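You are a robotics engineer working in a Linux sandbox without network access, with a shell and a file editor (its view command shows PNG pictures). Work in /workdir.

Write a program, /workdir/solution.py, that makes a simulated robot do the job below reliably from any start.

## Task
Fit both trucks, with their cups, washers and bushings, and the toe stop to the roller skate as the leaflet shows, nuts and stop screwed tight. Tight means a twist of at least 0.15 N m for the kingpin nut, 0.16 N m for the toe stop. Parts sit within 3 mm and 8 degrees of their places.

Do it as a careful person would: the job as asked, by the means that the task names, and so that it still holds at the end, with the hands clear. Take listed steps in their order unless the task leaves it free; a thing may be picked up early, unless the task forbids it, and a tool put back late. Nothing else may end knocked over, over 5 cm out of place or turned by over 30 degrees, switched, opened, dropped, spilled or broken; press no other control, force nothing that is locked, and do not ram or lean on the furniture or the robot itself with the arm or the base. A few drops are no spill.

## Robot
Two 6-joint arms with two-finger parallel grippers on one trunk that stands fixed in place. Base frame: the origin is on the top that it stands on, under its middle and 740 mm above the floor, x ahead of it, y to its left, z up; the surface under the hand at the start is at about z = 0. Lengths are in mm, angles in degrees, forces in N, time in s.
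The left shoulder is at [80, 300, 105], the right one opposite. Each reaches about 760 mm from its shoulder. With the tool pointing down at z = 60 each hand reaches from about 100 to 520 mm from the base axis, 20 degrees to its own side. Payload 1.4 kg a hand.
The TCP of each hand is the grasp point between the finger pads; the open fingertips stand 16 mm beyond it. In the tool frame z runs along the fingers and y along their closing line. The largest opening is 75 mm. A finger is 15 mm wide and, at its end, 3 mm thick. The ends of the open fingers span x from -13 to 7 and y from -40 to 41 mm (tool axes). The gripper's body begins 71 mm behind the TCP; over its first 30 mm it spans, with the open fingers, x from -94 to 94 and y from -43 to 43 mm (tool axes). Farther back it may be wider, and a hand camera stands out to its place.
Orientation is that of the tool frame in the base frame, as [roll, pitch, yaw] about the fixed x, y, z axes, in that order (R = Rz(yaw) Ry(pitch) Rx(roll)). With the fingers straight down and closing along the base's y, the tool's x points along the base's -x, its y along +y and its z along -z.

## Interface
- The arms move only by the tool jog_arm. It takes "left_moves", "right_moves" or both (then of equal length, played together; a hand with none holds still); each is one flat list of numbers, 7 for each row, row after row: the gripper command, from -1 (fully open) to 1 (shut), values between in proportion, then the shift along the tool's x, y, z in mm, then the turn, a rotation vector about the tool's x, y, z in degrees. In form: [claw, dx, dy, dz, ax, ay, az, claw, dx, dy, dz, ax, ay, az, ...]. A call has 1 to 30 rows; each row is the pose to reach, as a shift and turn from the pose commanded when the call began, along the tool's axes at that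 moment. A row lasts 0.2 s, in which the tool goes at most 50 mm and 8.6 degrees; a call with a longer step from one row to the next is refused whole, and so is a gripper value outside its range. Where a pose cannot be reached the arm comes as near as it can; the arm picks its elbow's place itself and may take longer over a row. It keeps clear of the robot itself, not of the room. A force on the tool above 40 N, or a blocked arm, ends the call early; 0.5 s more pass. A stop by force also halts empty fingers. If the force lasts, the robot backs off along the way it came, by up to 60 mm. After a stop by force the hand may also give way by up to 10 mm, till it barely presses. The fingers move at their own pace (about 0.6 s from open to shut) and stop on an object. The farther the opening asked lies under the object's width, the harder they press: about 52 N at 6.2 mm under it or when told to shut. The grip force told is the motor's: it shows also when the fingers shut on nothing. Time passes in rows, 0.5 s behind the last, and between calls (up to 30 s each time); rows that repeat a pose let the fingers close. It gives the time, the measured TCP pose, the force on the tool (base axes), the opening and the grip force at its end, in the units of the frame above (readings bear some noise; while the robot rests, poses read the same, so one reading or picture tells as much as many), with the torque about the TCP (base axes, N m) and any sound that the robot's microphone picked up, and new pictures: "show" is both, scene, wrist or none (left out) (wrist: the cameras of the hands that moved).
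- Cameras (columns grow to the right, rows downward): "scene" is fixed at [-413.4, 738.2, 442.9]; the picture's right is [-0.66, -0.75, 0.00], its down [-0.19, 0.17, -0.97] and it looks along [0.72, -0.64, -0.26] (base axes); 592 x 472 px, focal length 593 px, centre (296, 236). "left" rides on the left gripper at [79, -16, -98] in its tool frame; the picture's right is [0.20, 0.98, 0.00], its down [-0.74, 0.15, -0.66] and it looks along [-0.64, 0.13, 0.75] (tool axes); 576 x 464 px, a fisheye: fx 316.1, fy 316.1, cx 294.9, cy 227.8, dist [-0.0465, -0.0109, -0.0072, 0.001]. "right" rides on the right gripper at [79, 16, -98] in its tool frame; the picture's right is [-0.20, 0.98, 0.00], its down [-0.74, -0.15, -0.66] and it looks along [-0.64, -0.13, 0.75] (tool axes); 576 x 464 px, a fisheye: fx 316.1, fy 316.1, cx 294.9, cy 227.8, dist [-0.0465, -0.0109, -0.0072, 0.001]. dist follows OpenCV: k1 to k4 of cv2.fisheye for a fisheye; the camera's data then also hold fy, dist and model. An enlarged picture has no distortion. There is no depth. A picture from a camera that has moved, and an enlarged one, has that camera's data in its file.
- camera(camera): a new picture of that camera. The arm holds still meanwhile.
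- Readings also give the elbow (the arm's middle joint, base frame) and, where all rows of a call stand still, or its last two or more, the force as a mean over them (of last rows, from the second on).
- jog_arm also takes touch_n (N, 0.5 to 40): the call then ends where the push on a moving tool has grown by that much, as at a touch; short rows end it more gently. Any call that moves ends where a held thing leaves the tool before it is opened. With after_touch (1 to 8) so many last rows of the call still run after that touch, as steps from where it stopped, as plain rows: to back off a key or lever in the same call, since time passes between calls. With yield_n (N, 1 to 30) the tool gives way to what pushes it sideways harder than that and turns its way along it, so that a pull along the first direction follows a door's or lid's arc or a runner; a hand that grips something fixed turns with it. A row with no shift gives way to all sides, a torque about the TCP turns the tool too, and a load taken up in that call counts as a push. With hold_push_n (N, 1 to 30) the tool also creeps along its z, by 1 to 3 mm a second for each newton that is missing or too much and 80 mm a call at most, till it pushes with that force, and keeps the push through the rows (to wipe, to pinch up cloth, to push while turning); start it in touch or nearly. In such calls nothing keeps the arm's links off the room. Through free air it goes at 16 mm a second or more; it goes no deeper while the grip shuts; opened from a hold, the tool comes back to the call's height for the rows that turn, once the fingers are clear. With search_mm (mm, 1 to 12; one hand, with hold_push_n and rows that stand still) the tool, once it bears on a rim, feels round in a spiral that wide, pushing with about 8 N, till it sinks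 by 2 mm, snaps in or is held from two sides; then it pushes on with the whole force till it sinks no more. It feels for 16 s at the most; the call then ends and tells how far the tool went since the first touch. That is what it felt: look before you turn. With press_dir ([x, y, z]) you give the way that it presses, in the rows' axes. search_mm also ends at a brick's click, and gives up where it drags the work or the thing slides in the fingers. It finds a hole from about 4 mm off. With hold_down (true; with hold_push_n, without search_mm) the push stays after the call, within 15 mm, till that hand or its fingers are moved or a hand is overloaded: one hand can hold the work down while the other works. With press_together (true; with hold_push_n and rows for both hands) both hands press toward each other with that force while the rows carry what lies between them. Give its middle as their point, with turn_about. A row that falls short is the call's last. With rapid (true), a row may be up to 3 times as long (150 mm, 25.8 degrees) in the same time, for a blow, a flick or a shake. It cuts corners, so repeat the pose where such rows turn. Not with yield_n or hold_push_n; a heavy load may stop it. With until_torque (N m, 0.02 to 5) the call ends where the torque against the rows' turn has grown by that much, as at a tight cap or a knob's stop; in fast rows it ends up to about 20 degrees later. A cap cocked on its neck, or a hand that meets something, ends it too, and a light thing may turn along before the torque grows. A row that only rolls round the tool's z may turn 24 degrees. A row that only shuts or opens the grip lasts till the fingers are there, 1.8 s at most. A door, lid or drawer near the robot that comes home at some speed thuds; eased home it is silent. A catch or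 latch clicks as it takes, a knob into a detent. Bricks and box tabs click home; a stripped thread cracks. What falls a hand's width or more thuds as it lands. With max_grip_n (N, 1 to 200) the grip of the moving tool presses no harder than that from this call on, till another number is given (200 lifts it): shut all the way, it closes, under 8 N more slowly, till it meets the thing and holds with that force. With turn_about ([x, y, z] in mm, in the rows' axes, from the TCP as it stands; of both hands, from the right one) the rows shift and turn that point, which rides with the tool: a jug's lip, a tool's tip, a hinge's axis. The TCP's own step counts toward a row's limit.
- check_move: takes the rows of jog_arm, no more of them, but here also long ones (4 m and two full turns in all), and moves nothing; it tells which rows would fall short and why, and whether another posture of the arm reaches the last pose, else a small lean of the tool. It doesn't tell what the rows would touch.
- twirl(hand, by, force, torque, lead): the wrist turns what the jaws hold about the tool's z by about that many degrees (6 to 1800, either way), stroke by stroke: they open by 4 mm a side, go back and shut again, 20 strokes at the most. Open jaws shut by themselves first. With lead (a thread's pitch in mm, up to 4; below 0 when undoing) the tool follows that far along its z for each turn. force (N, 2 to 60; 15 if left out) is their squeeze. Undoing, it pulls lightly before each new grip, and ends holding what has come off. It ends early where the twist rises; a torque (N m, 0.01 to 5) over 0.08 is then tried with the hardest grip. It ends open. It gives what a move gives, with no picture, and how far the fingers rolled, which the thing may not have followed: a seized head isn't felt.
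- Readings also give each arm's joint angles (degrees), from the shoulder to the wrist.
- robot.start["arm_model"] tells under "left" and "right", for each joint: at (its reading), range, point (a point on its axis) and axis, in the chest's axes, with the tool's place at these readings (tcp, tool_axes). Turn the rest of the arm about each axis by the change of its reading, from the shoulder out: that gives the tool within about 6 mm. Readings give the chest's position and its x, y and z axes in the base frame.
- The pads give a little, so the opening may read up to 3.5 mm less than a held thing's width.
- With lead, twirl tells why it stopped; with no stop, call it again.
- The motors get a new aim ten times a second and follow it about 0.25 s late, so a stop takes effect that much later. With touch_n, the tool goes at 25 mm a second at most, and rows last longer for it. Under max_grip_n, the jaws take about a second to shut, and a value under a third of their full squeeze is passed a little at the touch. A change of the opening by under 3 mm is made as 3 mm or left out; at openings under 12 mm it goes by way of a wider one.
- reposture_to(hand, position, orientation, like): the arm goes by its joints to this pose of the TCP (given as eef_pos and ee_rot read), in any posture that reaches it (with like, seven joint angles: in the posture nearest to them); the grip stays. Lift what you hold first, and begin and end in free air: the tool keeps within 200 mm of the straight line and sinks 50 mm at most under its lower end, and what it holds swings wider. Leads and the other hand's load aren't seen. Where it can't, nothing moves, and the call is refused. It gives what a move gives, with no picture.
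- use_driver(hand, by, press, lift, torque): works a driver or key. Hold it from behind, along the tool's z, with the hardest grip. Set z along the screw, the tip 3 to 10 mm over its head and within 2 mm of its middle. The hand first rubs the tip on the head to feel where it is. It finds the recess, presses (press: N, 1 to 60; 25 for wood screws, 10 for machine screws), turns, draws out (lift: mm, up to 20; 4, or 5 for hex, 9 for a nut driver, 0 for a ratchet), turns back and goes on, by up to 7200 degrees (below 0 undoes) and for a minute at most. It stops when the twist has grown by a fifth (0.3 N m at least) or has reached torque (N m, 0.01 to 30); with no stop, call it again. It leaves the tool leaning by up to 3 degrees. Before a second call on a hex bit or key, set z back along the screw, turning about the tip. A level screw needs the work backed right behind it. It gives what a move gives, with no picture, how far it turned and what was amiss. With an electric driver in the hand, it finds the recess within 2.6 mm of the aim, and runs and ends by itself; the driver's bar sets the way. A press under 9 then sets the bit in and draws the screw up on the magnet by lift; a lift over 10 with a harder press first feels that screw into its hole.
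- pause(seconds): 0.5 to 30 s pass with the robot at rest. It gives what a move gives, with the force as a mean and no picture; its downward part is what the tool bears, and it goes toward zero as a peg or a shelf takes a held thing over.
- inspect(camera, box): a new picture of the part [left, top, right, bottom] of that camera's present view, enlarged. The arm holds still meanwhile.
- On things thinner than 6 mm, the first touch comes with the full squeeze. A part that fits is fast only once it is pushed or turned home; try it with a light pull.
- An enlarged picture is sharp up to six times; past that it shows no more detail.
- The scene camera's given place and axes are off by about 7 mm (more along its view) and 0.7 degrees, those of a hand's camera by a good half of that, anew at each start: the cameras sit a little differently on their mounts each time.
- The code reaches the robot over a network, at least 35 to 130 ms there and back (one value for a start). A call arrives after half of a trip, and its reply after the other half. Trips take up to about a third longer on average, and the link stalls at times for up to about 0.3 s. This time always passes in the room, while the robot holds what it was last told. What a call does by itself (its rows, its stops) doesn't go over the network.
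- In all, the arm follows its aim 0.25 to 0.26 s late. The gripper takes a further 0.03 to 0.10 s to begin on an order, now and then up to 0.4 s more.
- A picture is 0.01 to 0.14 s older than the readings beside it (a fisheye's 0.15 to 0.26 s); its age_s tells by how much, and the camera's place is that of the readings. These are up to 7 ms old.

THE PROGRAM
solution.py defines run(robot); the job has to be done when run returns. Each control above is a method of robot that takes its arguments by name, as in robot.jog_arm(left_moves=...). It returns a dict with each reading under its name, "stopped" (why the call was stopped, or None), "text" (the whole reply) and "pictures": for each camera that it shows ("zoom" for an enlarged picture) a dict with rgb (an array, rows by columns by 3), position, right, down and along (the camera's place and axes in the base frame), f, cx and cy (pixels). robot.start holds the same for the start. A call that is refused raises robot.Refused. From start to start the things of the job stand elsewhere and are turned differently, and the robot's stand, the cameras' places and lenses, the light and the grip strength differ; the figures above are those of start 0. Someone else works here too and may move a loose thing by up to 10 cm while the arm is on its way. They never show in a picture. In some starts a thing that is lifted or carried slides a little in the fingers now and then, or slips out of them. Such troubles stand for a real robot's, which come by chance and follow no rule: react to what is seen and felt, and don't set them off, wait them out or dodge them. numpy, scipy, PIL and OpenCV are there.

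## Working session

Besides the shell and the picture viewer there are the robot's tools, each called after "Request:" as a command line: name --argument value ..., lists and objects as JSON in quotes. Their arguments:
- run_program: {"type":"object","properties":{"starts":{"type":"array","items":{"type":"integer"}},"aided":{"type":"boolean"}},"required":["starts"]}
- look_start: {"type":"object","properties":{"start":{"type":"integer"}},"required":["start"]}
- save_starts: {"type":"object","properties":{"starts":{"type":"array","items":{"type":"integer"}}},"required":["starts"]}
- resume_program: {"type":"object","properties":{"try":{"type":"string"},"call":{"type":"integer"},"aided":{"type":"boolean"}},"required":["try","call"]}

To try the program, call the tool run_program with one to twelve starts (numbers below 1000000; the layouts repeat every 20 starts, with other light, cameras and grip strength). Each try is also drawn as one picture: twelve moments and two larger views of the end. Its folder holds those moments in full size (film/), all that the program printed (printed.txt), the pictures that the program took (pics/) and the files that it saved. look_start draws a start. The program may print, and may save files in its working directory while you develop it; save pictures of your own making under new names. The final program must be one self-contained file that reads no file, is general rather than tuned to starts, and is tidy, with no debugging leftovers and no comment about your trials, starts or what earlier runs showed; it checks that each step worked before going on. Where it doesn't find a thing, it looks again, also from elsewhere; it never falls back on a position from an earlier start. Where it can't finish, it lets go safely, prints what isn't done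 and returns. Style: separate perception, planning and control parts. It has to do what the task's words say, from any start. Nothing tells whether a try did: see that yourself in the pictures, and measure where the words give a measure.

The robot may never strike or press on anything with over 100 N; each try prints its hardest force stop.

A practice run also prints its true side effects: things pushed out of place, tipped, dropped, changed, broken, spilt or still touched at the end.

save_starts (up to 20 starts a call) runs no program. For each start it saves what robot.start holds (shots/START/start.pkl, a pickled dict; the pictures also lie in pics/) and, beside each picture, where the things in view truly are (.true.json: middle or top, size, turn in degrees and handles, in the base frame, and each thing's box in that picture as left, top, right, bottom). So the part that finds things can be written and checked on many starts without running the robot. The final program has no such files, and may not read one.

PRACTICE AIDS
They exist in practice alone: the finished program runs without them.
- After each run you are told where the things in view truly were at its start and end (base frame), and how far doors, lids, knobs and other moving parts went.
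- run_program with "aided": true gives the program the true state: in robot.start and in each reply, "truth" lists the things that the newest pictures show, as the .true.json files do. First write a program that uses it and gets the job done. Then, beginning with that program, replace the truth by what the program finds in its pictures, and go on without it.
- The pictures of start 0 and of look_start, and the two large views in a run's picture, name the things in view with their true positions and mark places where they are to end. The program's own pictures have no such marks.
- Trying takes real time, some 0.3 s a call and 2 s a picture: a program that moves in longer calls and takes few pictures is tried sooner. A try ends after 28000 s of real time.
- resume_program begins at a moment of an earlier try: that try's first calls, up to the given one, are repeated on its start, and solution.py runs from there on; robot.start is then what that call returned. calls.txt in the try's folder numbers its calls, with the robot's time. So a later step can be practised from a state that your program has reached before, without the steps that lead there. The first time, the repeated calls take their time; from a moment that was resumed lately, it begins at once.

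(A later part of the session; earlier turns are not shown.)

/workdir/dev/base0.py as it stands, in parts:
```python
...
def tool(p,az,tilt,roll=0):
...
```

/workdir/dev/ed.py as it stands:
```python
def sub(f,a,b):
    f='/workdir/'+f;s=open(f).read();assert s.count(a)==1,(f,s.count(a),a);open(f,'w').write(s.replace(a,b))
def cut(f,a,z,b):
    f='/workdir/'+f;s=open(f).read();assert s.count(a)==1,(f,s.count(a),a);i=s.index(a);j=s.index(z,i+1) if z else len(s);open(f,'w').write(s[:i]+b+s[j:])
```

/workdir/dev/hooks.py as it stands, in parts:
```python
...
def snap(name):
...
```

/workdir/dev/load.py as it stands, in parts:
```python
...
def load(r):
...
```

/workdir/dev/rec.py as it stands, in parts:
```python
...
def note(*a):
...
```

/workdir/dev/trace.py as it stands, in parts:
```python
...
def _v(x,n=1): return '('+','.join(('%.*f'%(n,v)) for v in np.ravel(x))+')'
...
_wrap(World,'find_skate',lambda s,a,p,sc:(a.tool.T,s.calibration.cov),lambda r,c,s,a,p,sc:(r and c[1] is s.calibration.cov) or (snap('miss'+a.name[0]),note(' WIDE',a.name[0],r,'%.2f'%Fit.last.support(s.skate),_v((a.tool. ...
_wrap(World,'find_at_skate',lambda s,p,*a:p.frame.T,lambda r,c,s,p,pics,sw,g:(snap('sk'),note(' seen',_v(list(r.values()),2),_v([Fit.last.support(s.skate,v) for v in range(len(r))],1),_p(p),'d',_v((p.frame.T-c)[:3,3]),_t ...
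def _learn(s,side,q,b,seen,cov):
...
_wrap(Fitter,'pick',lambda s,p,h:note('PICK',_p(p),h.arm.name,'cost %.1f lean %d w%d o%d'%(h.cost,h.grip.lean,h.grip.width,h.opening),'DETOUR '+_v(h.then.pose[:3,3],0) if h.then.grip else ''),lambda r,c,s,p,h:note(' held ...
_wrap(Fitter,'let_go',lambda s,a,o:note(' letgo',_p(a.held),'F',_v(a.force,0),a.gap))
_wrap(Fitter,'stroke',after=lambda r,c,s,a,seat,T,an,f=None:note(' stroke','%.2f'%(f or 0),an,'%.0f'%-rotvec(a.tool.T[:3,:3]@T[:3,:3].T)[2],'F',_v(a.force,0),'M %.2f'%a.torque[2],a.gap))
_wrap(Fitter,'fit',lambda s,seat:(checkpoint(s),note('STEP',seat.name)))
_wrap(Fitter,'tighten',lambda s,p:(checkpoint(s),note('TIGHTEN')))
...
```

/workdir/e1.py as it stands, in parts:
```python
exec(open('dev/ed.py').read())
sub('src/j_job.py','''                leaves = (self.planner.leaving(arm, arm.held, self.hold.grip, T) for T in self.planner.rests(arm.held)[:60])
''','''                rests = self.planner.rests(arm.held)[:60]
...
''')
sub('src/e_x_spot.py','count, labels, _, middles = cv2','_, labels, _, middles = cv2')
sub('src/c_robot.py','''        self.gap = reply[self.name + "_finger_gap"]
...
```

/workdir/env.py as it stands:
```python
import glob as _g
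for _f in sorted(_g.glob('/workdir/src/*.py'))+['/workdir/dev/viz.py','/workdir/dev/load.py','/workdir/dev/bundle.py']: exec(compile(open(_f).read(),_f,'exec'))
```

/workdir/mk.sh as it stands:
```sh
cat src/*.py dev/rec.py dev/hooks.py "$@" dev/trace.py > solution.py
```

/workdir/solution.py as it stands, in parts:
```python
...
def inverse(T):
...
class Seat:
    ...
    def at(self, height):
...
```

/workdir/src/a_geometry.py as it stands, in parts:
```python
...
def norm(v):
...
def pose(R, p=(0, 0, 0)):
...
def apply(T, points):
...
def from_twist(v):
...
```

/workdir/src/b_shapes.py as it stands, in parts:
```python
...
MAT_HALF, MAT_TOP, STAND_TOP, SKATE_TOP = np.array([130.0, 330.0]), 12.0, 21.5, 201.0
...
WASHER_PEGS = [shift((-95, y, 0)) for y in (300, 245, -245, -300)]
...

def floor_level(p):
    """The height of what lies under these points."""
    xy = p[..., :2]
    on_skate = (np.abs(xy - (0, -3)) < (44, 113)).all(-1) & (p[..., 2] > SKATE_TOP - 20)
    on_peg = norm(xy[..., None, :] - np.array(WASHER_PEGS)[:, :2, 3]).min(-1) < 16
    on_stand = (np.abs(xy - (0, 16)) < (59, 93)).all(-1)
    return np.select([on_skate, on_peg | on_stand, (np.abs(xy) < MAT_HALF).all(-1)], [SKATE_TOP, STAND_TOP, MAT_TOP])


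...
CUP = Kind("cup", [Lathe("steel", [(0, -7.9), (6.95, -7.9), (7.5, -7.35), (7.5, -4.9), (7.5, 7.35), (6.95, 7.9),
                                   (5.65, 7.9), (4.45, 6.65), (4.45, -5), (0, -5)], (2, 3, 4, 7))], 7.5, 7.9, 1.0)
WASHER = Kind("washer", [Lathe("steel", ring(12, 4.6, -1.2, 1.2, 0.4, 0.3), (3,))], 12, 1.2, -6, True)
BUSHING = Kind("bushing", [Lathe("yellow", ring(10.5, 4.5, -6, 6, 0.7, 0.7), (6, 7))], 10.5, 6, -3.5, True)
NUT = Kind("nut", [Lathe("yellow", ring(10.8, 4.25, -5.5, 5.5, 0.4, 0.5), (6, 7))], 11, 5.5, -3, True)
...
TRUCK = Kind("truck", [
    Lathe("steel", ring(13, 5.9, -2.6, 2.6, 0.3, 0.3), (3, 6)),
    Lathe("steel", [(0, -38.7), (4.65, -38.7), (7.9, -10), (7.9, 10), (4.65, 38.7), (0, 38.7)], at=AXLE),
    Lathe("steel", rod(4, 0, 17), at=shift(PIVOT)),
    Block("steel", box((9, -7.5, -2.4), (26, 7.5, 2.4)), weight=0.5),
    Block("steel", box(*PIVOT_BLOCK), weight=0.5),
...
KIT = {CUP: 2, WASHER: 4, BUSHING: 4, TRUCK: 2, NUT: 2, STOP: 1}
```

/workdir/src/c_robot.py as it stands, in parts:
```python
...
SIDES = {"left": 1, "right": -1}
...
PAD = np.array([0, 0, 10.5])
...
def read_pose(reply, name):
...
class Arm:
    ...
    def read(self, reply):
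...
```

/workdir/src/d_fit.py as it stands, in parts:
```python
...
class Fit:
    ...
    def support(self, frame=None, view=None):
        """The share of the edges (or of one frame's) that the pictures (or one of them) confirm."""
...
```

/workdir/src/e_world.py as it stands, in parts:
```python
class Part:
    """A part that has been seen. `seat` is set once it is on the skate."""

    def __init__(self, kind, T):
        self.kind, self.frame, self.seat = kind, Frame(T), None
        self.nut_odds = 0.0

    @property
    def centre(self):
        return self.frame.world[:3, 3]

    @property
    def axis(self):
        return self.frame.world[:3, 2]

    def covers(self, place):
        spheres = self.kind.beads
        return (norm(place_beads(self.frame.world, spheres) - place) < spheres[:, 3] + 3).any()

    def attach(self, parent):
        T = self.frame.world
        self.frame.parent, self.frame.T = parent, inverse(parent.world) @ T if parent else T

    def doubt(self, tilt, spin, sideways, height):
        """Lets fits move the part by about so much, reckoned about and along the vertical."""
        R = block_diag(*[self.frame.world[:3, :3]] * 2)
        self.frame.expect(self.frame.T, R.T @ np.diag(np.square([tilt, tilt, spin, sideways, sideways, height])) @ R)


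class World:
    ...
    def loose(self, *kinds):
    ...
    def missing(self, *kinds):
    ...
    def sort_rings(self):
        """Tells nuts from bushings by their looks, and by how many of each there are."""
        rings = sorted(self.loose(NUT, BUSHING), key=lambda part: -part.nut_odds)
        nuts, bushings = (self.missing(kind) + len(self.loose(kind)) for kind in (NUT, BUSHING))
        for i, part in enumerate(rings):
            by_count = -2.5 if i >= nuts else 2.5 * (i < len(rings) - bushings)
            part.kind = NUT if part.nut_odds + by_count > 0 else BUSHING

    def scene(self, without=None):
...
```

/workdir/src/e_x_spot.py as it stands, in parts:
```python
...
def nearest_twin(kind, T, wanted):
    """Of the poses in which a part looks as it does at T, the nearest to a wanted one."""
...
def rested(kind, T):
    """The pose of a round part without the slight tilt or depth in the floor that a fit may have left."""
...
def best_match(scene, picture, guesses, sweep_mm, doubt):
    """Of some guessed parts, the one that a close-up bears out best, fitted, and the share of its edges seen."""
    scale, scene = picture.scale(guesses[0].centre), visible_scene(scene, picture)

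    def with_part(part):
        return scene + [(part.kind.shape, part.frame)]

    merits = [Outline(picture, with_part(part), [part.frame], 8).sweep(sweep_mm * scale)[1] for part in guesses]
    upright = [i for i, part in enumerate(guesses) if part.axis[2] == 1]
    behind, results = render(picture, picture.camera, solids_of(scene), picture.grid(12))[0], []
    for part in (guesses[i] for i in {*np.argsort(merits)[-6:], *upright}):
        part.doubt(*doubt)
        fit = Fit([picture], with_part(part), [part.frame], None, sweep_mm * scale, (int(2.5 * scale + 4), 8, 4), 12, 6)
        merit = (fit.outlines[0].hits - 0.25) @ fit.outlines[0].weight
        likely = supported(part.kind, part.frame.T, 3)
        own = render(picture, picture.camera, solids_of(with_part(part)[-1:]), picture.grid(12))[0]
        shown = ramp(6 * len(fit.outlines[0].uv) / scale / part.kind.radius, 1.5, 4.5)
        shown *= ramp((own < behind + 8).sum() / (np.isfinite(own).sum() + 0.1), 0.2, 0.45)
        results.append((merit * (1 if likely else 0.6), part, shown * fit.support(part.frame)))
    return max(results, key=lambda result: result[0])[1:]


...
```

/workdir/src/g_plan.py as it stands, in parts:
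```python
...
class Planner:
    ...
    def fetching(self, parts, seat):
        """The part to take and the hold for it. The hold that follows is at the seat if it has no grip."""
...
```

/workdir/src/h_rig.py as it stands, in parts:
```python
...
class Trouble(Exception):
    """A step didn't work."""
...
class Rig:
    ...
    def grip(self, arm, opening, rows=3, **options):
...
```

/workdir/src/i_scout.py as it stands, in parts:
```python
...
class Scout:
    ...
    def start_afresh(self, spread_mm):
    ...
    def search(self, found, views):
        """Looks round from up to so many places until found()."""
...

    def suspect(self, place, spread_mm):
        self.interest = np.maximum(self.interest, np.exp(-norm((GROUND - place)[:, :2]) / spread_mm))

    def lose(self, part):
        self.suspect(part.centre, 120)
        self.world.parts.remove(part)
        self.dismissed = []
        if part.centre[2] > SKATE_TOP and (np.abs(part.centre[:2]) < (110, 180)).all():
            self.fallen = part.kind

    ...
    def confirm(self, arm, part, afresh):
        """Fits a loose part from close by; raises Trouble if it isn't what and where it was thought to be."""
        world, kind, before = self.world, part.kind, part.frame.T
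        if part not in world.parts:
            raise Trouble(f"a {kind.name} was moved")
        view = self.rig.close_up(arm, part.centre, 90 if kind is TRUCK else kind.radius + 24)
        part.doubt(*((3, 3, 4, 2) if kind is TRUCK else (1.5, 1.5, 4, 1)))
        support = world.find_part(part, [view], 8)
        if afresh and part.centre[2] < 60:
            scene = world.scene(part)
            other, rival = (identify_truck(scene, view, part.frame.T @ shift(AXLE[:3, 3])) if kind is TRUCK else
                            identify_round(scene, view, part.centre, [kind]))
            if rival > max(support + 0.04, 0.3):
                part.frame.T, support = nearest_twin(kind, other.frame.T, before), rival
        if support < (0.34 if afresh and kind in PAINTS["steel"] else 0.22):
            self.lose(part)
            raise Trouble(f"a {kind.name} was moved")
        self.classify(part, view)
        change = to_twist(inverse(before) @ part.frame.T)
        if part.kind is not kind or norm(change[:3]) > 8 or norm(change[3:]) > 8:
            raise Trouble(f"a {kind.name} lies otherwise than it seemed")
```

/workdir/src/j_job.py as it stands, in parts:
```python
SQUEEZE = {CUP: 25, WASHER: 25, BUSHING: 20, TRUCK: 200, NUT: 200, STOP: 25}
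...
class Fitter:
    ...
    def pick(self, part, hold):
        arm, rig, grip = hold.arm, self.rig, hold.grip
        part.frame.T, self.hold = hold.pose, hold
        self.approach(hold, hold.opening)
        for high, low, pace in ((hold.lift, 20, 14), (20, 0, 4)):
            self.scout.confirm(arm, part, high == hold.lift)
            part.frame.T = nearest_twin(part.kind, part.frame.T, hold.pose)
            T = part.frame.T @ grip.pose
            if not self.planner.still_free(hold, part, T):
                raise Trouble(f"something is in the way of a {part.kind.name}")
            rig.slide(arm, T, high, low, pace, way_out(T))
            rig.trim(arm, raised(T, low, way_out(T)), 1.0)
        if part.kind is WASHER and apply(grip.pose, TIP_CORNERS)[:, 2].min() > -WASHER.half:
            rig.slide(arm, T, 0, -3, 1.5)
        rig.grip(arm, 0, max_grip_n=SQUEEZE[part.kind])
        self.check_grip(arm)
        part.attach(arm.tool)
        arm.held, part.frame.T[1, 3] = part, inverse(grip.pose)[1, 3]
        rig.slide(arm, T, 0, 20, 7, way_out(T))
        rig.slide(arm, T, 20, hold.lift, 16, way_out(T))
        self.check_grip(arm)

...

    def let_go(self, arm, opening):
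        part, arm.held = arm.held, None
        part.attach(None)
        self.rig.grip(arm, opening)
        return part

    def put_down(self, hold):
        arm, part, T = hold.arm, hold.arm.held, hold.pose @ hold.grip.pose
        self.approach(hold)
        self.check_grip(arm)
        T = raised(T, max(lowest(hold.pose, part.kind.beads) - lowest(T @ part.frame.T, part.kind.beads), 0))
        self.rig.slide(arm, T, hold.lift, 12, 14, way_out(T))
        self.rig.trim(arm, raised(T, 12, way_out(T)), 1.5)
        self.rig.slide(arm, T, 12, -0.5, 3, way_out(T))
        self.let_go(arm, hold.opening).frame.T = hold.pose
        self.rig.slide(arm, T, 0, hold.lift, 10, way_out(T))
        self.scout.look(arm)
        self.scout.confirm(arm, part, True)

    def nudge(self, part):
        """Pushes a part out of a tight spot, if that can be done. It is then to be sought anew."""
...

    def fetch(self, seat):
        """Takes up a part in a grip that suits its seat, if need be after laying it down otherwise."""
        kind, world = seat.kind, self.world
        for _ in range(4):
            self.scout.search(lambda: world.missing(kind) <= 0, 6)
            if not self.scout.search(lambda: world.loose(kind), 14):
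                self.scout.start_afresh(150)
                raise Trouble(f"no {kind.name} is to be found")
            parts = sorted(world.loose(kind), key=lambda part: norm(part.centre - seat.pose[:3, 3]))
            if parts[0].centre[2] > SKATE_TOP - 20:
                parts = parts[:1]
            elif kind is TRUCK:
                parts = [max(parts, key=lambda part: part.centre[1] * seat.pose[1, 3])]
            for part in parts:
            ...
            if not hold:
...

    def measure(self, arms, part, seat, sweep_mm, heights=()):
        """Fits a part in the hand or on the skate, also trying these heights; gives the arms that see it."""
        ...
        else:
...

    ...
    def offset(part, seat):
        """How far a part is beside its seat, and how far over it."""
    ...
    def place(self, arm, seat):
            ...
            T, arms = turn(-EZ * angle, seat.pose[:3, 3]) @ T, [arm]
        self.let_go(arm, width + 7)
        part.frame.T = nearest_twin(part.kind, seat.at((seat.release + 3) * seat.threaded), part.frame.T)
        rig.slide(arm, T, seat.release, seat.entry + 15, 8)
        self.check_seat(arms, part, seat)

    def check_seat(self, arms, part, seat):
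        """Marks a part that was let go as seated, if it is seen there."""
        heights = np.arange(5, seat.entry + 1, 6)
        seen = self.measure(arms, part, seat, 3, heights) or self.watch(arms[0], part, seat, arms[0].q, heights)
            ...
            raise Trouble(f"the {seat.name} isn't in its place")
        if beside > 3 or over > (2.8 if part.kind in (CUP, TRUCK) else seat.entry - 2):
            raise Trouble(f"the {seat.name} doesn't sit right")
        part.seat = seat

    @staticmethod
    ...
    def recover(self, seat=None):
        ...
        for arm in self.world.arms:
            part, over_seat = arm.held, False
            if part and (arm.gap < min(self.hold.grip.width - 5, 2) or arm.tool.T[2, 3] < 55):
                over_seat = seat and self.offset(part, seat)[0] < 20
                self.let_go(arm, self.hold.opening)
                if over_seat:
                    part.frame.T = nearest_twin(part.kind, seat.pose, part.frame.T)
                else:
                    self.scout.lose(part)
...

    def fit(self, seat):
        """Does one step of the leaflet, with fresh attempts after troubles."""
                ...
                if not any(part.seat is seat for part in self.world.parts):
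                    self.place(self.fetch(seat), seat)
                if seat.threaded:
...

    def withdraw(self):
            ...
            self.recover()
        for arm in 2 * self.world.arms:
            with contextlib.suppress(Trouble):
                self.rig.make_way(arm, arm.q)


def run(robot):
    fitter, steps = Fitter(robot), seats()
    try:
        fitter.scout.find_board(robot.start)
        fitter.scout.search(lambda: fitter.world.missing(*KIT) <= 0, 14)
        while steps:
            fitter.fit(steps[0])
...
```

View /workdir/pics/a.png

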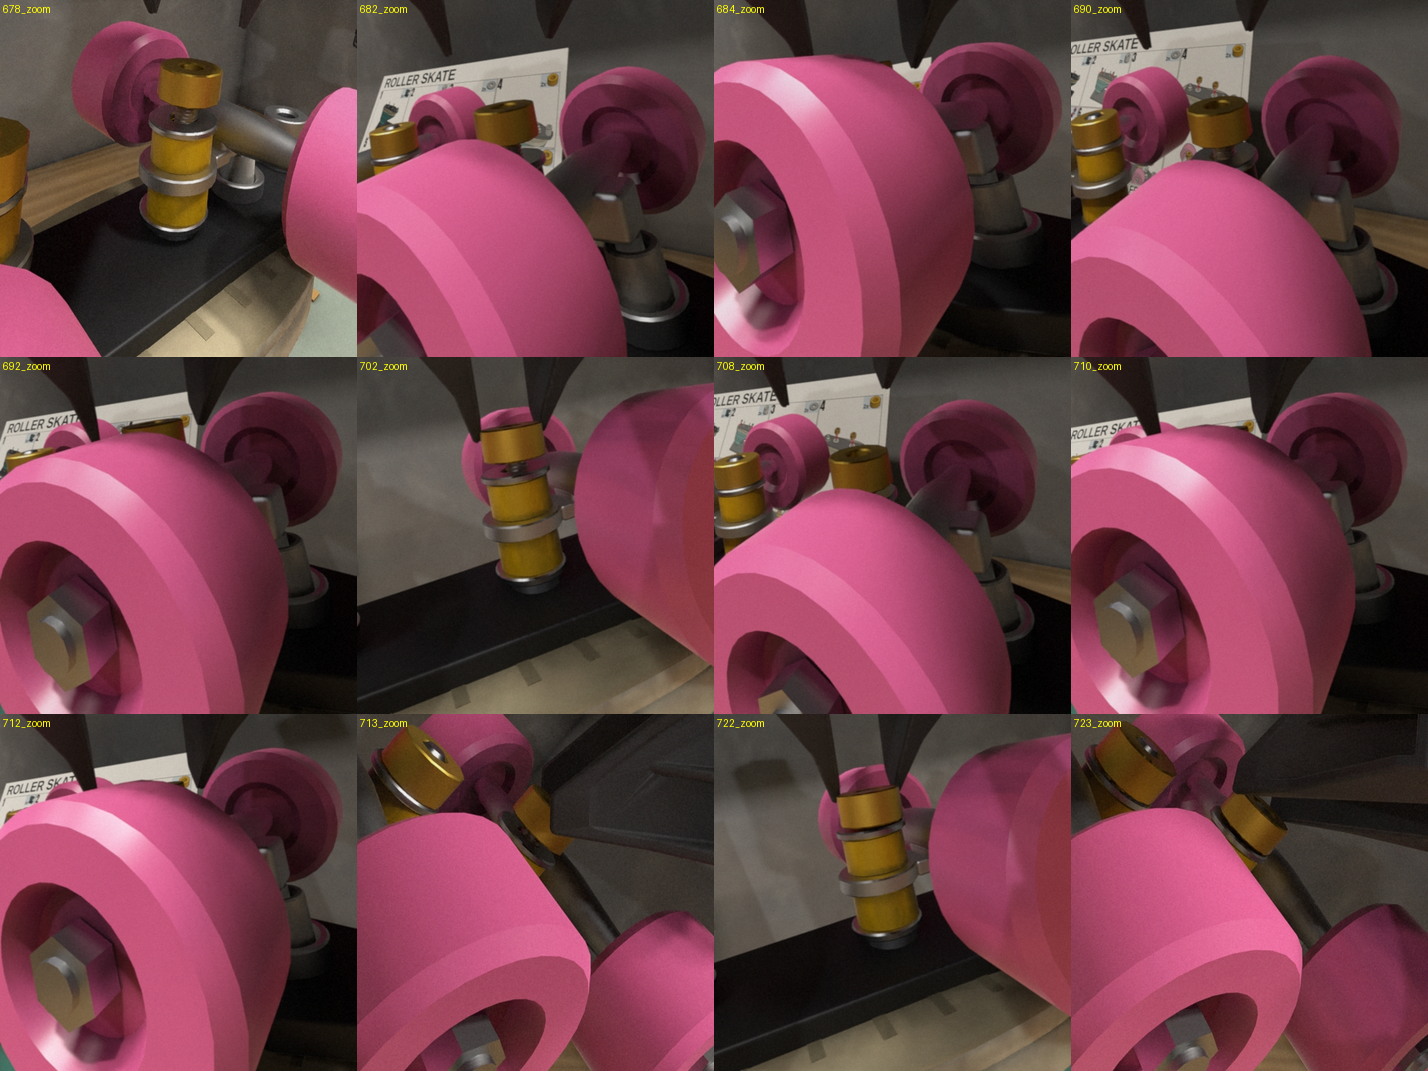

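View /workdir/pics/b.png

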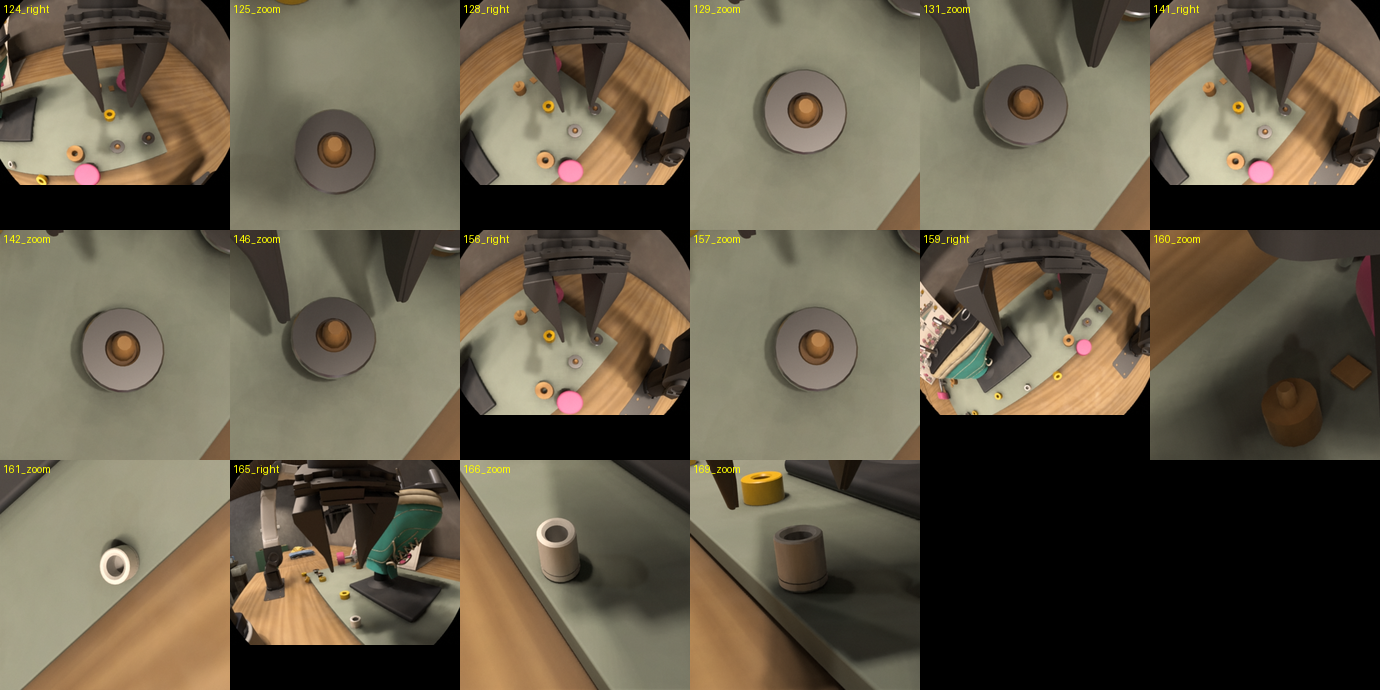

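```bash
cd /workdir && cat > y1.py <<'E'
exec(open('env.py').read())
for d in sorted(glob.glob('runs/025_*')):
    L=[]
    with open(d+'/log.pkl','rb') as f:
        while True:
            try: L.append(pickle.load(f))
            except EOFError: break
    G={h:read_pose(L[0]['r'],h) for h in SIDES};groups=[];last=-99
    for e in L[1:]:
        r=e['r']
        if not isinstance(r,dict): continue
        if e['name']=='reposture_to': G[e['kw']['hand']]=pose(Rotation.from_euler('xyz',e['kw']['orientation'],degrees=True).as_matrix(),e['kw']['position'])
        if e['name']!='jog_arm': continue
        for h in SIDES:
            if h+'_moves' in e['kw']:
                R=np.reshape(e['kw'][h+'_moves'],(-1,7));G[h]=G[h]@from_twist(R[-1,[4,5,6,1,2,3]])
                if r['stopped']: G[h]=read_pose(r,h)
                elif e['kw'].get('rapid') and len(R)==16:
                    if e['n']-last>25: groups.append([h])
                    last=e['n'];groups[-1].append(np.r_[apply(read_pose(r,h),PAD)-apply(G[h],PAD),r[h+'_finger_gap']])
    for g in groups:
        a=np.array(g[1:]);print(d[-8:],g[0][0],len(a),'mean',a.mean(0),'zmax %.1f'%a[:,2].max(),'gapmin',a[:,3].min())
E
python3 y1.py; grep -A40 TIGHTEN runs/025_start116/notes.txt | sed -n 1,48p | cut -c1-150
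```

```text
start103 l 16 mean [ 0.   -0.73  0.05 19.97] zmax 0.6 gapmin 19.2
start103 r 16 mean [ 1.11 -0.16 -0.45 19.95] zmax 0.5 gapmin 19.2
start103 r 11 mean [ 0.48 -0.9   1.33 36.38] zmax 2.2 gapmin 36.3
start105 l 16 mean [-0.44 -2.02 -0.24 19.9 ] zmax 0.5 gapmin 19.1
start105 r 16 mean [ 1.8  -0.07  0.06 19.95] zmax 1.1 gapmin 19.1
start105 r 10 mean [ 1.36 -0.3   0.53 36.42] zmax 1.8 gapmin 35.9
start106 l 16 mean [-0.4  -3.59  1.47 20.1 ] zmax 2.8 gapmin 19.2
start106 r 16 mean [-0.03  0.61 -0.38 20.  ] zmax 0.3 gapmin 19.2
start106 r 10 mean [ 0.52 -0.16 -0.87 36.51] zmax 1.0 gapmin 36.3
start110 l 18 mean [-0.39 -1.41 -0.22 20.16] zmax 0.9 gapmin 19.3
start110 r 16 mean [ 1.67 -0.74 -0.11 20.17] zmax 1.1 gapmin 19.3
start110 r 10 mean [ 1.19 -0.54  0.31 36.33] zmax 1.6 gapmin 36.1
start111 l 18 mean [-0.75 -2.11 -0.28 20.07] zmax 0.8 gapmin 19.4
start111 r 17 mean [ 1.66  0.33  0.44 20.1 ] zmax 1.5 gapmin 19.4
start111 r 10 mean [ 1.28  0.36  0.27 36.38] zmax 1.0 gapmin 36.1
start112 l 17 mean [-0.49 -0.65 -1.21 19.99] zmax -0.6 gapmin 19.4
start112 r 17 mean [ 2.54 -0.34 -0.52 20.01] zmax 0.5 gapmin 19.4
start112 r 9 mean [ 1.68 -0.52  0.71 36.29] zmax 1.5 gapmin 36.0
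start113 l 17 mean [ 0.02 -0.37 -1.48 19.96] zmax -0.9 gapmin 19.3
start113 r 17 mean [ 1.15 -0.14 -1.5  19.96] zmax -0.7 gapmin 19.3
start113 r 11 mean [ 0.45 -0.27  0.8  36.47] zmax 1.7 gapmin 36.1
start116 l 17 mean [ 0.04 -0.65 -0.79 20.16] zmax 0.3 gapmin 19.4
start116 r 17 mean [ 1.07  0.38 -0.98 20.09] zmax 0.7 gapmin 19.4
start116 r 10 mean [-0.33  0.33 -0.45 36.52] zmax 0.1 gapmin 36.3
_start79 l 18 mean [-0.66 -0.57  0.2  20.06] zmax 1.0 gapmin 19.2
_start79 r 18 mean [ 0.1   0.11 -1.6  20.03] zmax -1.0 gapmin 19.2
_start79 r 11 mean [-0.42  0.29 -0.86 36.45] zmax -0.2 gapmin 36.2
_start99 l 18 mean [-0.13  0.41  0.4  20.11] zmax 1.3 gapmin 19.4
_start99 r 18 mean [-0.01  0.33 -1.21 20.11] zmax -0.2 gapmin 19.4
_start99 r 12 mean [-0.38  0.45 -1.05 36.53] zmax -0.5 gapmin 36.3
[720 1170s 2159] TIGHTEN
[722 1174s 2165]  seen (0.40) (0.4) nut(0.6,38.7,253.0) t1 d (0.6,0.2,-0.4) TRUE nut(-1,0,1) t0
[724 1176s 2168]  seen (0.57) (0.4) nut(0.7,38.8,252.2) t2 d (0.1,0.1,-0.8) TRUE nut(-1,0,2) t0
[725 1181s 2183]  stroke 0.00 108 108 F (-1,0,0) M 0.06 20.1
[726 1185s 2199]  stroke 0.00 108 108 F (-1,-3,-1) M 0.06 20.7
[727 1189s 2216]  stroke 0.00 108 108 F (-2,-0,0) M 0.03 19.4
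[728 1193s 2231]  stroke 0.00 108 108 F (-2,-0,-0) M 0.07 20.3
[729 1197s 2247]  stroke 0.00 108 108 F (-1,-2,1) M 0.06 20.7
[730 1201s 2265]  stroke 0.00 108 108 F (-3,-1,-0) M 0.04 19.4
[731 1205s 2280]  stroke 0.00 108 108 F (-2,1,0) M 0.04 20.5
[732 1209s 2295]  stroke 0.00 108 108 F (-0,-1,-0) M 0.04 20.7
[733 1209s 2297]  seen (0.52) (0.6) nut(0.2,37.8,250.5) t2 d (0.2,-1.2,1.3) TRUE nut(-0,1,1) t0
[734 1214s 2318]  stroke 0.00 108 107 F (-1,-1,-0) M 0.06 19.4
[735 1218s 2331]  stroke 0.00 108 108 F (-1,-2,-0) M 0.08 20.5
[736 1222s 2347]  stroke 0.00 108 108 F (1,0,0) M 0.02 20.5
[737 1226s 2363]  stroke 0.00 108 108 F (-2,-1,0) M 0.05 19.4
[738 1230s 2380]  stroke 0.00 108 108 F (-0,1,-1) M 0.04 20.3
[739 1234s 2396]  stroke 0.00 108 108 F (-1,-3,0) M 0.07 20.7
[740 1238s 2412]  stroke 0.00 108 108 F (-2,-0,-0) M 0.08 19.4
[741 1242s 2427]  stroke 0.00 108 108 F (-1,0,0) M 0.02 20.5
[742 1242s 2430]  seen (0.47) (0.6) nut(0.0,37.7,247.6) t2 d (0.0,-1.3,0.1) TRUE nut(-0,1,0) t0
[743 1246s 2447]  stroke 0.00 108 108 F (0,-2,1) M 0.06 20.3
[753 1258s 2512]  stroke 0.30 108 108 F (-1,0,-0) M -0.02 19.4
[754 1258s 2515]  seen (0.39) (0.6) nut(-0.5,37.7,246.8) t1 d (-0.5,-1.3,-0.4) TRUE nut(0,1,0) t0
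[764 1271s 2578]  stroke 0.30 108 108 F (-1,-1,-1) M 0.06 20.3
[765 1271s 2580]  seen (0.38) (0.6) nut(-0.1,38.6,246.9) t0 d (-0.1,-0.4,0.0) TRUE nut(0,0,0) t0
[775 1284s 2640]  stroke 0.30 108 107 F (-1,1,-0) M 0.15 20.5
[776 1284s 2643]  seen (0.42) (0.6) nut(-0.1,39.2,246.2) t3 d (-0.1,0.2,-0.7) TRUE nut(0,-0,-0) t0
[781 1292s 2674]  stroke 0.30 108 46 F (-0,-1,2) M 0.36 19.6
[782 1292s 2676]  seen (0.00) (0.4) nut(0.0,39.0,246.2) t0 d (0.0,0.0,0.0) TRUE nut(0,0,-0) t0
[782 1292s 2676]  seen (0.00) (0.4) nut(0.0,39.0,246.2) t0 d (0.0,0.0,0.0) TRUE nut(0,0,-0) t0
[785 1298s 2711]  seen (0.00,0.43) (0.4,0.4) nut(-0.2,39.2,245.7) t0 d (-0.2,0.2,-0.6) TRUE nut(0,-0,0) t0
[787 1303s 2729]  stroke 0.30 108 10 F (1,-1,2) M 0.41 20.1
[789 1303s 2733]  seen (0.38,0.34) (0.7,0.4) nut(-0.1,39.1,245.7) t2 d (-0.1,0.1,-0.1) TRUE nut(0,-0,0) t0
[792 1309s 2742] STEP front nut
[792 1309s 2743] PICK nut(-116.7,143.8,19.0) t0 left cost 2.1 lean 40 w22 o36 
[795 1319s 2751]  hand l True (0.1,-0.1,0.1,-0.2,-0.5,0.1)
[796 1319s 2753]  part 0.61 nut(-114.8,140.2,16.8) t0 TRUE nut(-0,-0,1) t0
[799 1322s 2757]  part 0.64 nut(-113.5,140.2,16.6) t1 TRUE nut(-1,-0,1) t0
[805 1330s 2772]  held 19.4 (0.5,0.3,-0.3,0.1,0.1,-0.8) (22)
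[810 1340s 2791]  seen (0.38,0.38) (0.7,0.6) nut(0.3,-26.6,267.2) t2 d (0.1,0.1,-1.4) TRUE nut(-0,1,-0) t2
--
[835 1376s 2882] TIGHTEN
[839 1390s 2894]  seen (0.40) (0.4) nut(-0.1,-28.9,253.4) t1 d (0.0,0.8,-0.0) TRUE nut(0,-0,1) t0
[841 1392s 2898]  seen (0.52) (0.4) nut(0.1,-29.1,253.2) t1 d (0.1,-0.2,-0.3) TRUE nut(-0,0,1) t0
[842 1397s 2910]  stroke 0.00 114 113 F (2,-1,1) M 0.05 20.7
[843 1401s 2926]  stroke 0.00 114 114 F (1,-3,-0) M 0.07 19.4
[844 1405s 2940]  stroke 0.00 114 113 F (1,-0,-0) M 0.05 20.7
```

```bash
cd /workdir && cp -r src old/src_v1 && cat > y2.py <<'E'
exec(open('/workdir/dev/ed.py').read())
sub('src/b_shapes.py','''def floor_level(p):''','''def from_pegs(p):
    """How far these points are beside the nearest washer peg."""
    return norm(p[..., None, :2] - np.array(WASHER_PEGS)[:, :2, 3]).min(-1)


def floor_level(p):''')
sub('src/b_shapes.py','''    on_peg = norm(xy[..., None, :] - np.array(WASHER_PEGS)[:, :2, 3]).min(-1) < 16
    on_stand = (np.abs(xy - (0, 16)) < (59, 93)).all(-1)
    return np.select([on_skate, on_peg | on_stand, (''','''    on_stand = (np.abs(xy - (0, 16)) < (59, 93)).all(-1) | (from_pegs(p) < 16)
    return np.select([on_skate, on_stand, (''')
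sub('src/e_world.py','''            by_count = -2.5 if i >= nuts else 2.5 * (i < len(rings) - bushings)
            part.kind = NUT if part.nut_odds + by_count > 0 else BUSHING
''','''            surplus = i < min(nuts, len(rings) - bushings) or not bushings
            part.kind = NUT if surplus or part.nut_odds > 2.5 * (i >= nuts) else BUSHING
''')
sub('src/e_world.py','''    def covers(self, place):''','''    @property
    def aloft(self):
        return self.centre[2] > SKATE_TOP - 20

    def covers(self, place):''')
sub('src/e_x_spot.py','''        results.append((merit * (1 if likely else 0.6), part, shown * fit.support(part.frame)))
''','''        if part.kind is CUP and from_pegs(part.centre) < 12:
            merit, shown = -np.inf, 0
        results.append((merit * (1 if likely else 0.6), part, shown * fit.support(part.frame)))
''')
sub('src/i_scout.py','''    def suspect(self, place, spread_mm):''','''    def take_stock(self):
        self.search(lambda: self.world.missing(*KIT) <= 0, 14)

    def seek(self, kind):
        """The loose parts of a kind, or only those on the skate. If there is none, all parts are sought anew."""
        world = self.world

        def aloft():
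            return [part for part in world.loose(kind) if part.aloft]

        self.search(lambda: aloft() or world.missing(kind) <= 0, 6)
        if not self.search(lambda: world.loose(kind), 14):
            for part in world.loose(*KIT):
                world.parts.remove(part)
            self.start_afresh(150)
            self.take_stock()
            raise Trouble(f"no {kind.name} was to be found")
        return aloft() or world.loose(kind)

    def suspect(self, place, spread_mm):''')
sub('src/i_scout.py','''        self.world.parts.remove(part)
        self.dismissed = []
''','''        self.world.parts.remove(part)
        self.world.sort_rings()
        self.dismissed = []
''')
sub('src/i_scout.py','''raises Trouble if it isn't what and where it was thought to be."""''','''raises Trouble if it doesn't lie as it was thought to."""''')
sub('src/i_scout.py','''        if part.kind is not kind or norm(change[:3])''','''        if norm(change[:3])''')
sub('src/j_job.py','''        arm, rig, grip = hold.arm, self.rig, hold.grip
''','''        arm, rig, grip, kind = hold.arm, self.rig, hold.grip, part.kind
''')
sub('src/j_job.py','''            part.frame.T = nearest_twin(part.kind, part.frame.T, hold.pose)
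''','''            if part.kind is not kind:
                raise Trouble(f"what seemed a {kind.name} is a {part.kind.name}")
            part.frame.T = nearest_twin(kind, part.frame.T, hold.pose)
''')
sub('src/j_job.py','''something is in the way of a {part.kind.name}''','''something is in the way of a {kind.name}''')
sub('src/j_job.py','''        if part.kind is WASHER and apply''','''        if kind is WASHER and apply''')
sub('src/j_job.py','''max_grip_n=SQUEEZE[part.kind])''','''max_grip_n=SQUEEZE[kind])''')
cut('src/j_job.py','''    def fetch(self, seat):''','''    def measure(self''','''    def bring(self, seat):
        """Brings a part to its seat, if need be after laying it down otherwise, unless one proves to be there."""
        kind = seat.kind
        for _ in range(4):
            parts = sorted(self.scout.seek(kind), key=lambda part: self.offset(part, seat))
            if parts[0].aloft and self.offset(parts[0], seat)[0] < 8:
                nearest = min(self.world.arms, key=lambda arm: norm(arm.tool.T[:3, 3] - parts[0].centre))
                if self.check_seat([nearest], parts[0], seat):
                    return
            if kind is TRUCK:
                parts = [max(parts, key=lambda part: part.centre[1] * seat.pose[1, 3])]
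            for part in parts:
                part.frame.T = rested(kind, part.frame.T)
            part, hold = self.planner.fetching(parts, seat)
            if not hold:
                self.nudge(part)
                raise Trouble(f"a {kind.name} lay where it can't be gripped")
            self.pick(part, hold)
            if hold.then.grip is None:
                self.place(hold.arm, seat)
                return
            self.put_down(hold.then)
        raise Trouble(f"a {kind.name} can't be turned the right way")

''')
sub('src/j_job.py','''        self.check_seat(arms, part, seat)

    def check_seat(self, arms, part, seat):
        """Marks a part that was let go as seated, if it is seen there."""
''','''        if not self.check_seat(arms, part, seat):
            raise Trouble(f"the {seat.name} doesn't sit right")

    def check_seat(self, arms, part, seat):
        """Marks a part that was let go as seated if it is seen to sit right, and tells whether it does."""
''')
sub('src/j_job.py','''        if beside > 3 or over > (2.8 if part.kind in (CUP, TRUCK) else seat.entry - 2):
            raise Trouble(f"the {seat.name} doesn't sit right")
        part.seat = seat
''','''        if beside < 3 and over < (2.8 if part.kind in (CUP, TRUCK) else seat.entry - 2):
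            part.seat = seat
        return part.seat is seat
''')
cut('src/j_job.py','''            part, over_seat = arm.held, False
''','''                    part.frame.T = nearest_twin(part.kind, seat.pose, part.frame.T)
''','''            part = arm.held
            if part and (arm.gap < min(self.hold.grip.width - 5, 2) or arm.tool.T[2, 3] < 55):
                self.let_go(arm, self.hold.opening)
                if seat and self.offset(part, seat)[0] < 20:
''')
sub('src/j_job.py','''            if over_seat:
                self.check_seat([arm], part, seat)
''','')
sub('src/j_job.py','''self.place(self.fetch(seat), seat)''','''self.bring(seat)''')
sub('src/j_job.py','''        fitter.scout.search(lambda: fitter.world.missing(*KIT) <= 0, 14)
''','''        fitter.scout.take_stock()
''')
E
python3 y2.py && grep -n -A26 "def recover" src/j_job.py; cat src/*.py > /tmp/s.py; python3 -m pyflakes /tmp/s.py 2>&1 | head; awk 'length>120' /tmp/s.py
```

```text
323:    def recover(self, seat=None):
324-        """Lifts the hands clear and puts down what they still hold. What has slipped out may lie in its seat."""
325-        for arm in self.world.arms:
326-            part = arm.held
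327-            if part and (arm.gap < min(self.hold.grip.width - 5, 2) or arm.tool.T[2, 3] < 55):
328-                self.let_go(arm, self.hold.opening)
329-                if seat and self.offset(part, seat)[0] < 20:
330-                    part.frame.T = nearest_twin(part.kind, seat.pose, part.frame.T)
331-                else:
332-                    self.scout.lose(part)
333-            elif not part and arm.opening == 0:
334-                self.rig.grip(arm, arm.gap + 10)
335-            with contextlib.suppress(Trouble):
336-                self.rig.rise(arm)
337-        for arm in self.world.arms:
338-            if arm.held:
339-                rests = self.planner.rests(arm.held)[:60]
340-                leaves = (self.planner.leaving(arm, arm.held, self.hold.grip, T) for T in rests)
341-                self.put_down(min(filter(None, leaves), default=self.hold))
342-
343-    def fit(self, seat):
344-        """Does one step of the leaflet, with fresh attempts after troubles."""
345-        self.planner.failed = []
346-        for attempt in range(20):
347-            try:
348-                if attempt:
349-                    self.recover(seat)
python3.13: No module named pyflakes
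```

```bash
cd /workdir && cat > y3.py <<'E'
exec(open('/workdir/dev/ed.py').read())
cut('src/j_job.py','''    def let_go(self, arm, opening):''','''    def put_down(''','''    def let_go(self, arm, opening, T):
        """Opens the fingers; the part that they held is expected at the pose T."""
        frame, arm.held = arm.held.frame, None
        frame.parent, frame.T = None, T
        self.rig.grip(arm, opening)

''')
sub('src/j_job.py','''        self.let_go(arm, hold.opening).frame.T = hold.pose
''','''        self.let_go(arm, hold.opening, hold.pose)
''')
sub('src/j_job.py','''        self.let_go(arm, width + 7)
        part.frame.T = nearest_twin(part.kind, seat.at((seat.release + 3) * seat.threaded), part.frame.T)
''','''        landing = seat.at((seat.release + 3) * seat.threaded)
        self.let_go(arm, width + 7, nearest_twin(part.kind, landing, part.frame.world))
''')
cut('src/j_job.py','''        for arm in self.world.arms:
            part = arm.held
''','''            elif not part and arm.opening == 0:''','''        for arm in 2 * self.world.arms:
            part = arm.held
            if part and (arm.gap < min(self.hold.grip.width - 5, 2) or arm.tool.T[2, 3] < 55):
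                if seat and self.offset(part, seat)[0] < 20:
                    self.let_go(arm, self.hold.opening, nearest_twin(part.kind, seat.pose, part.frame.world))
                else:
                    self.let_go(arm, self.hold.opening, part.frame.world)
                    self.scout.lose(part)
''')
sub('src/e_world.py','''        T = self.frame.world
        self.frame.parent, self.frame.T = parent, inverse(parent.world) @ T if parent else T
''','''        self.frame.parent, self.frame.T = parent, inverse(parent.world) @ self.frame.world
''')
sub('src/i_scout.py','''            self.start_afresh(150)
            self.take_stock()
''','''            self.fallen = kind
            self.start_afresh(150)
            self.take_stock()
''')
sub('dev/trace.py',"lambda s,a,o:note(' letgo'","lambda s,a,o,T:note(' letgo'")
sub('dev/trace.py',"'M %.2f'%a.torque[2],a.gap))\n_wrap(Fitter,'fit'","'M %.2f'%a.torque[2],a.gap,'pad',_v(apply(a.tool.T,PAD)-seat.pose[:3,3]),'want %.1f'%(apply(T,PAD)[2]-seat.pose[2,3])))\n_wrap(Fitter,'fit'")
sub('dev/trace.py',"lambda s,p,*a:p.frame.T,lambda r,c,s,p,pics,sw,g:(snap('sk'),note(' seen',_v(list(r.values()),2),","lambda s,p,*a:(p.frame.T,{a:apply(a.tool.T,PAD) for a in s.arms}),lambda r,c,s,p,pics,sw,g:(snap('sk'),note(' seen',*[a.name[0]+_v(apply(a.tool.T,PAD)-c[1][a]) for a in r],_v(list(r.values()),2),")
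sub('dev/trace.py',"_v((p.frame.T-c)[:3,3])","_v((p.frame.T-c[0])[:3,3])")
E
python3 y3.py && grep -n "attach" src/*.py dev/*.py; sh mk.sh && python3 -c "import ast;ast.parse(open('solution.py').read())" && ls STOP 2>&1
```

```text
src/e_world.py:26:    def attach(self, parent):
src/j_job.py:44:        part.attach(arm.tool)
ls: cannot access 'STOP': No such file or directory
```

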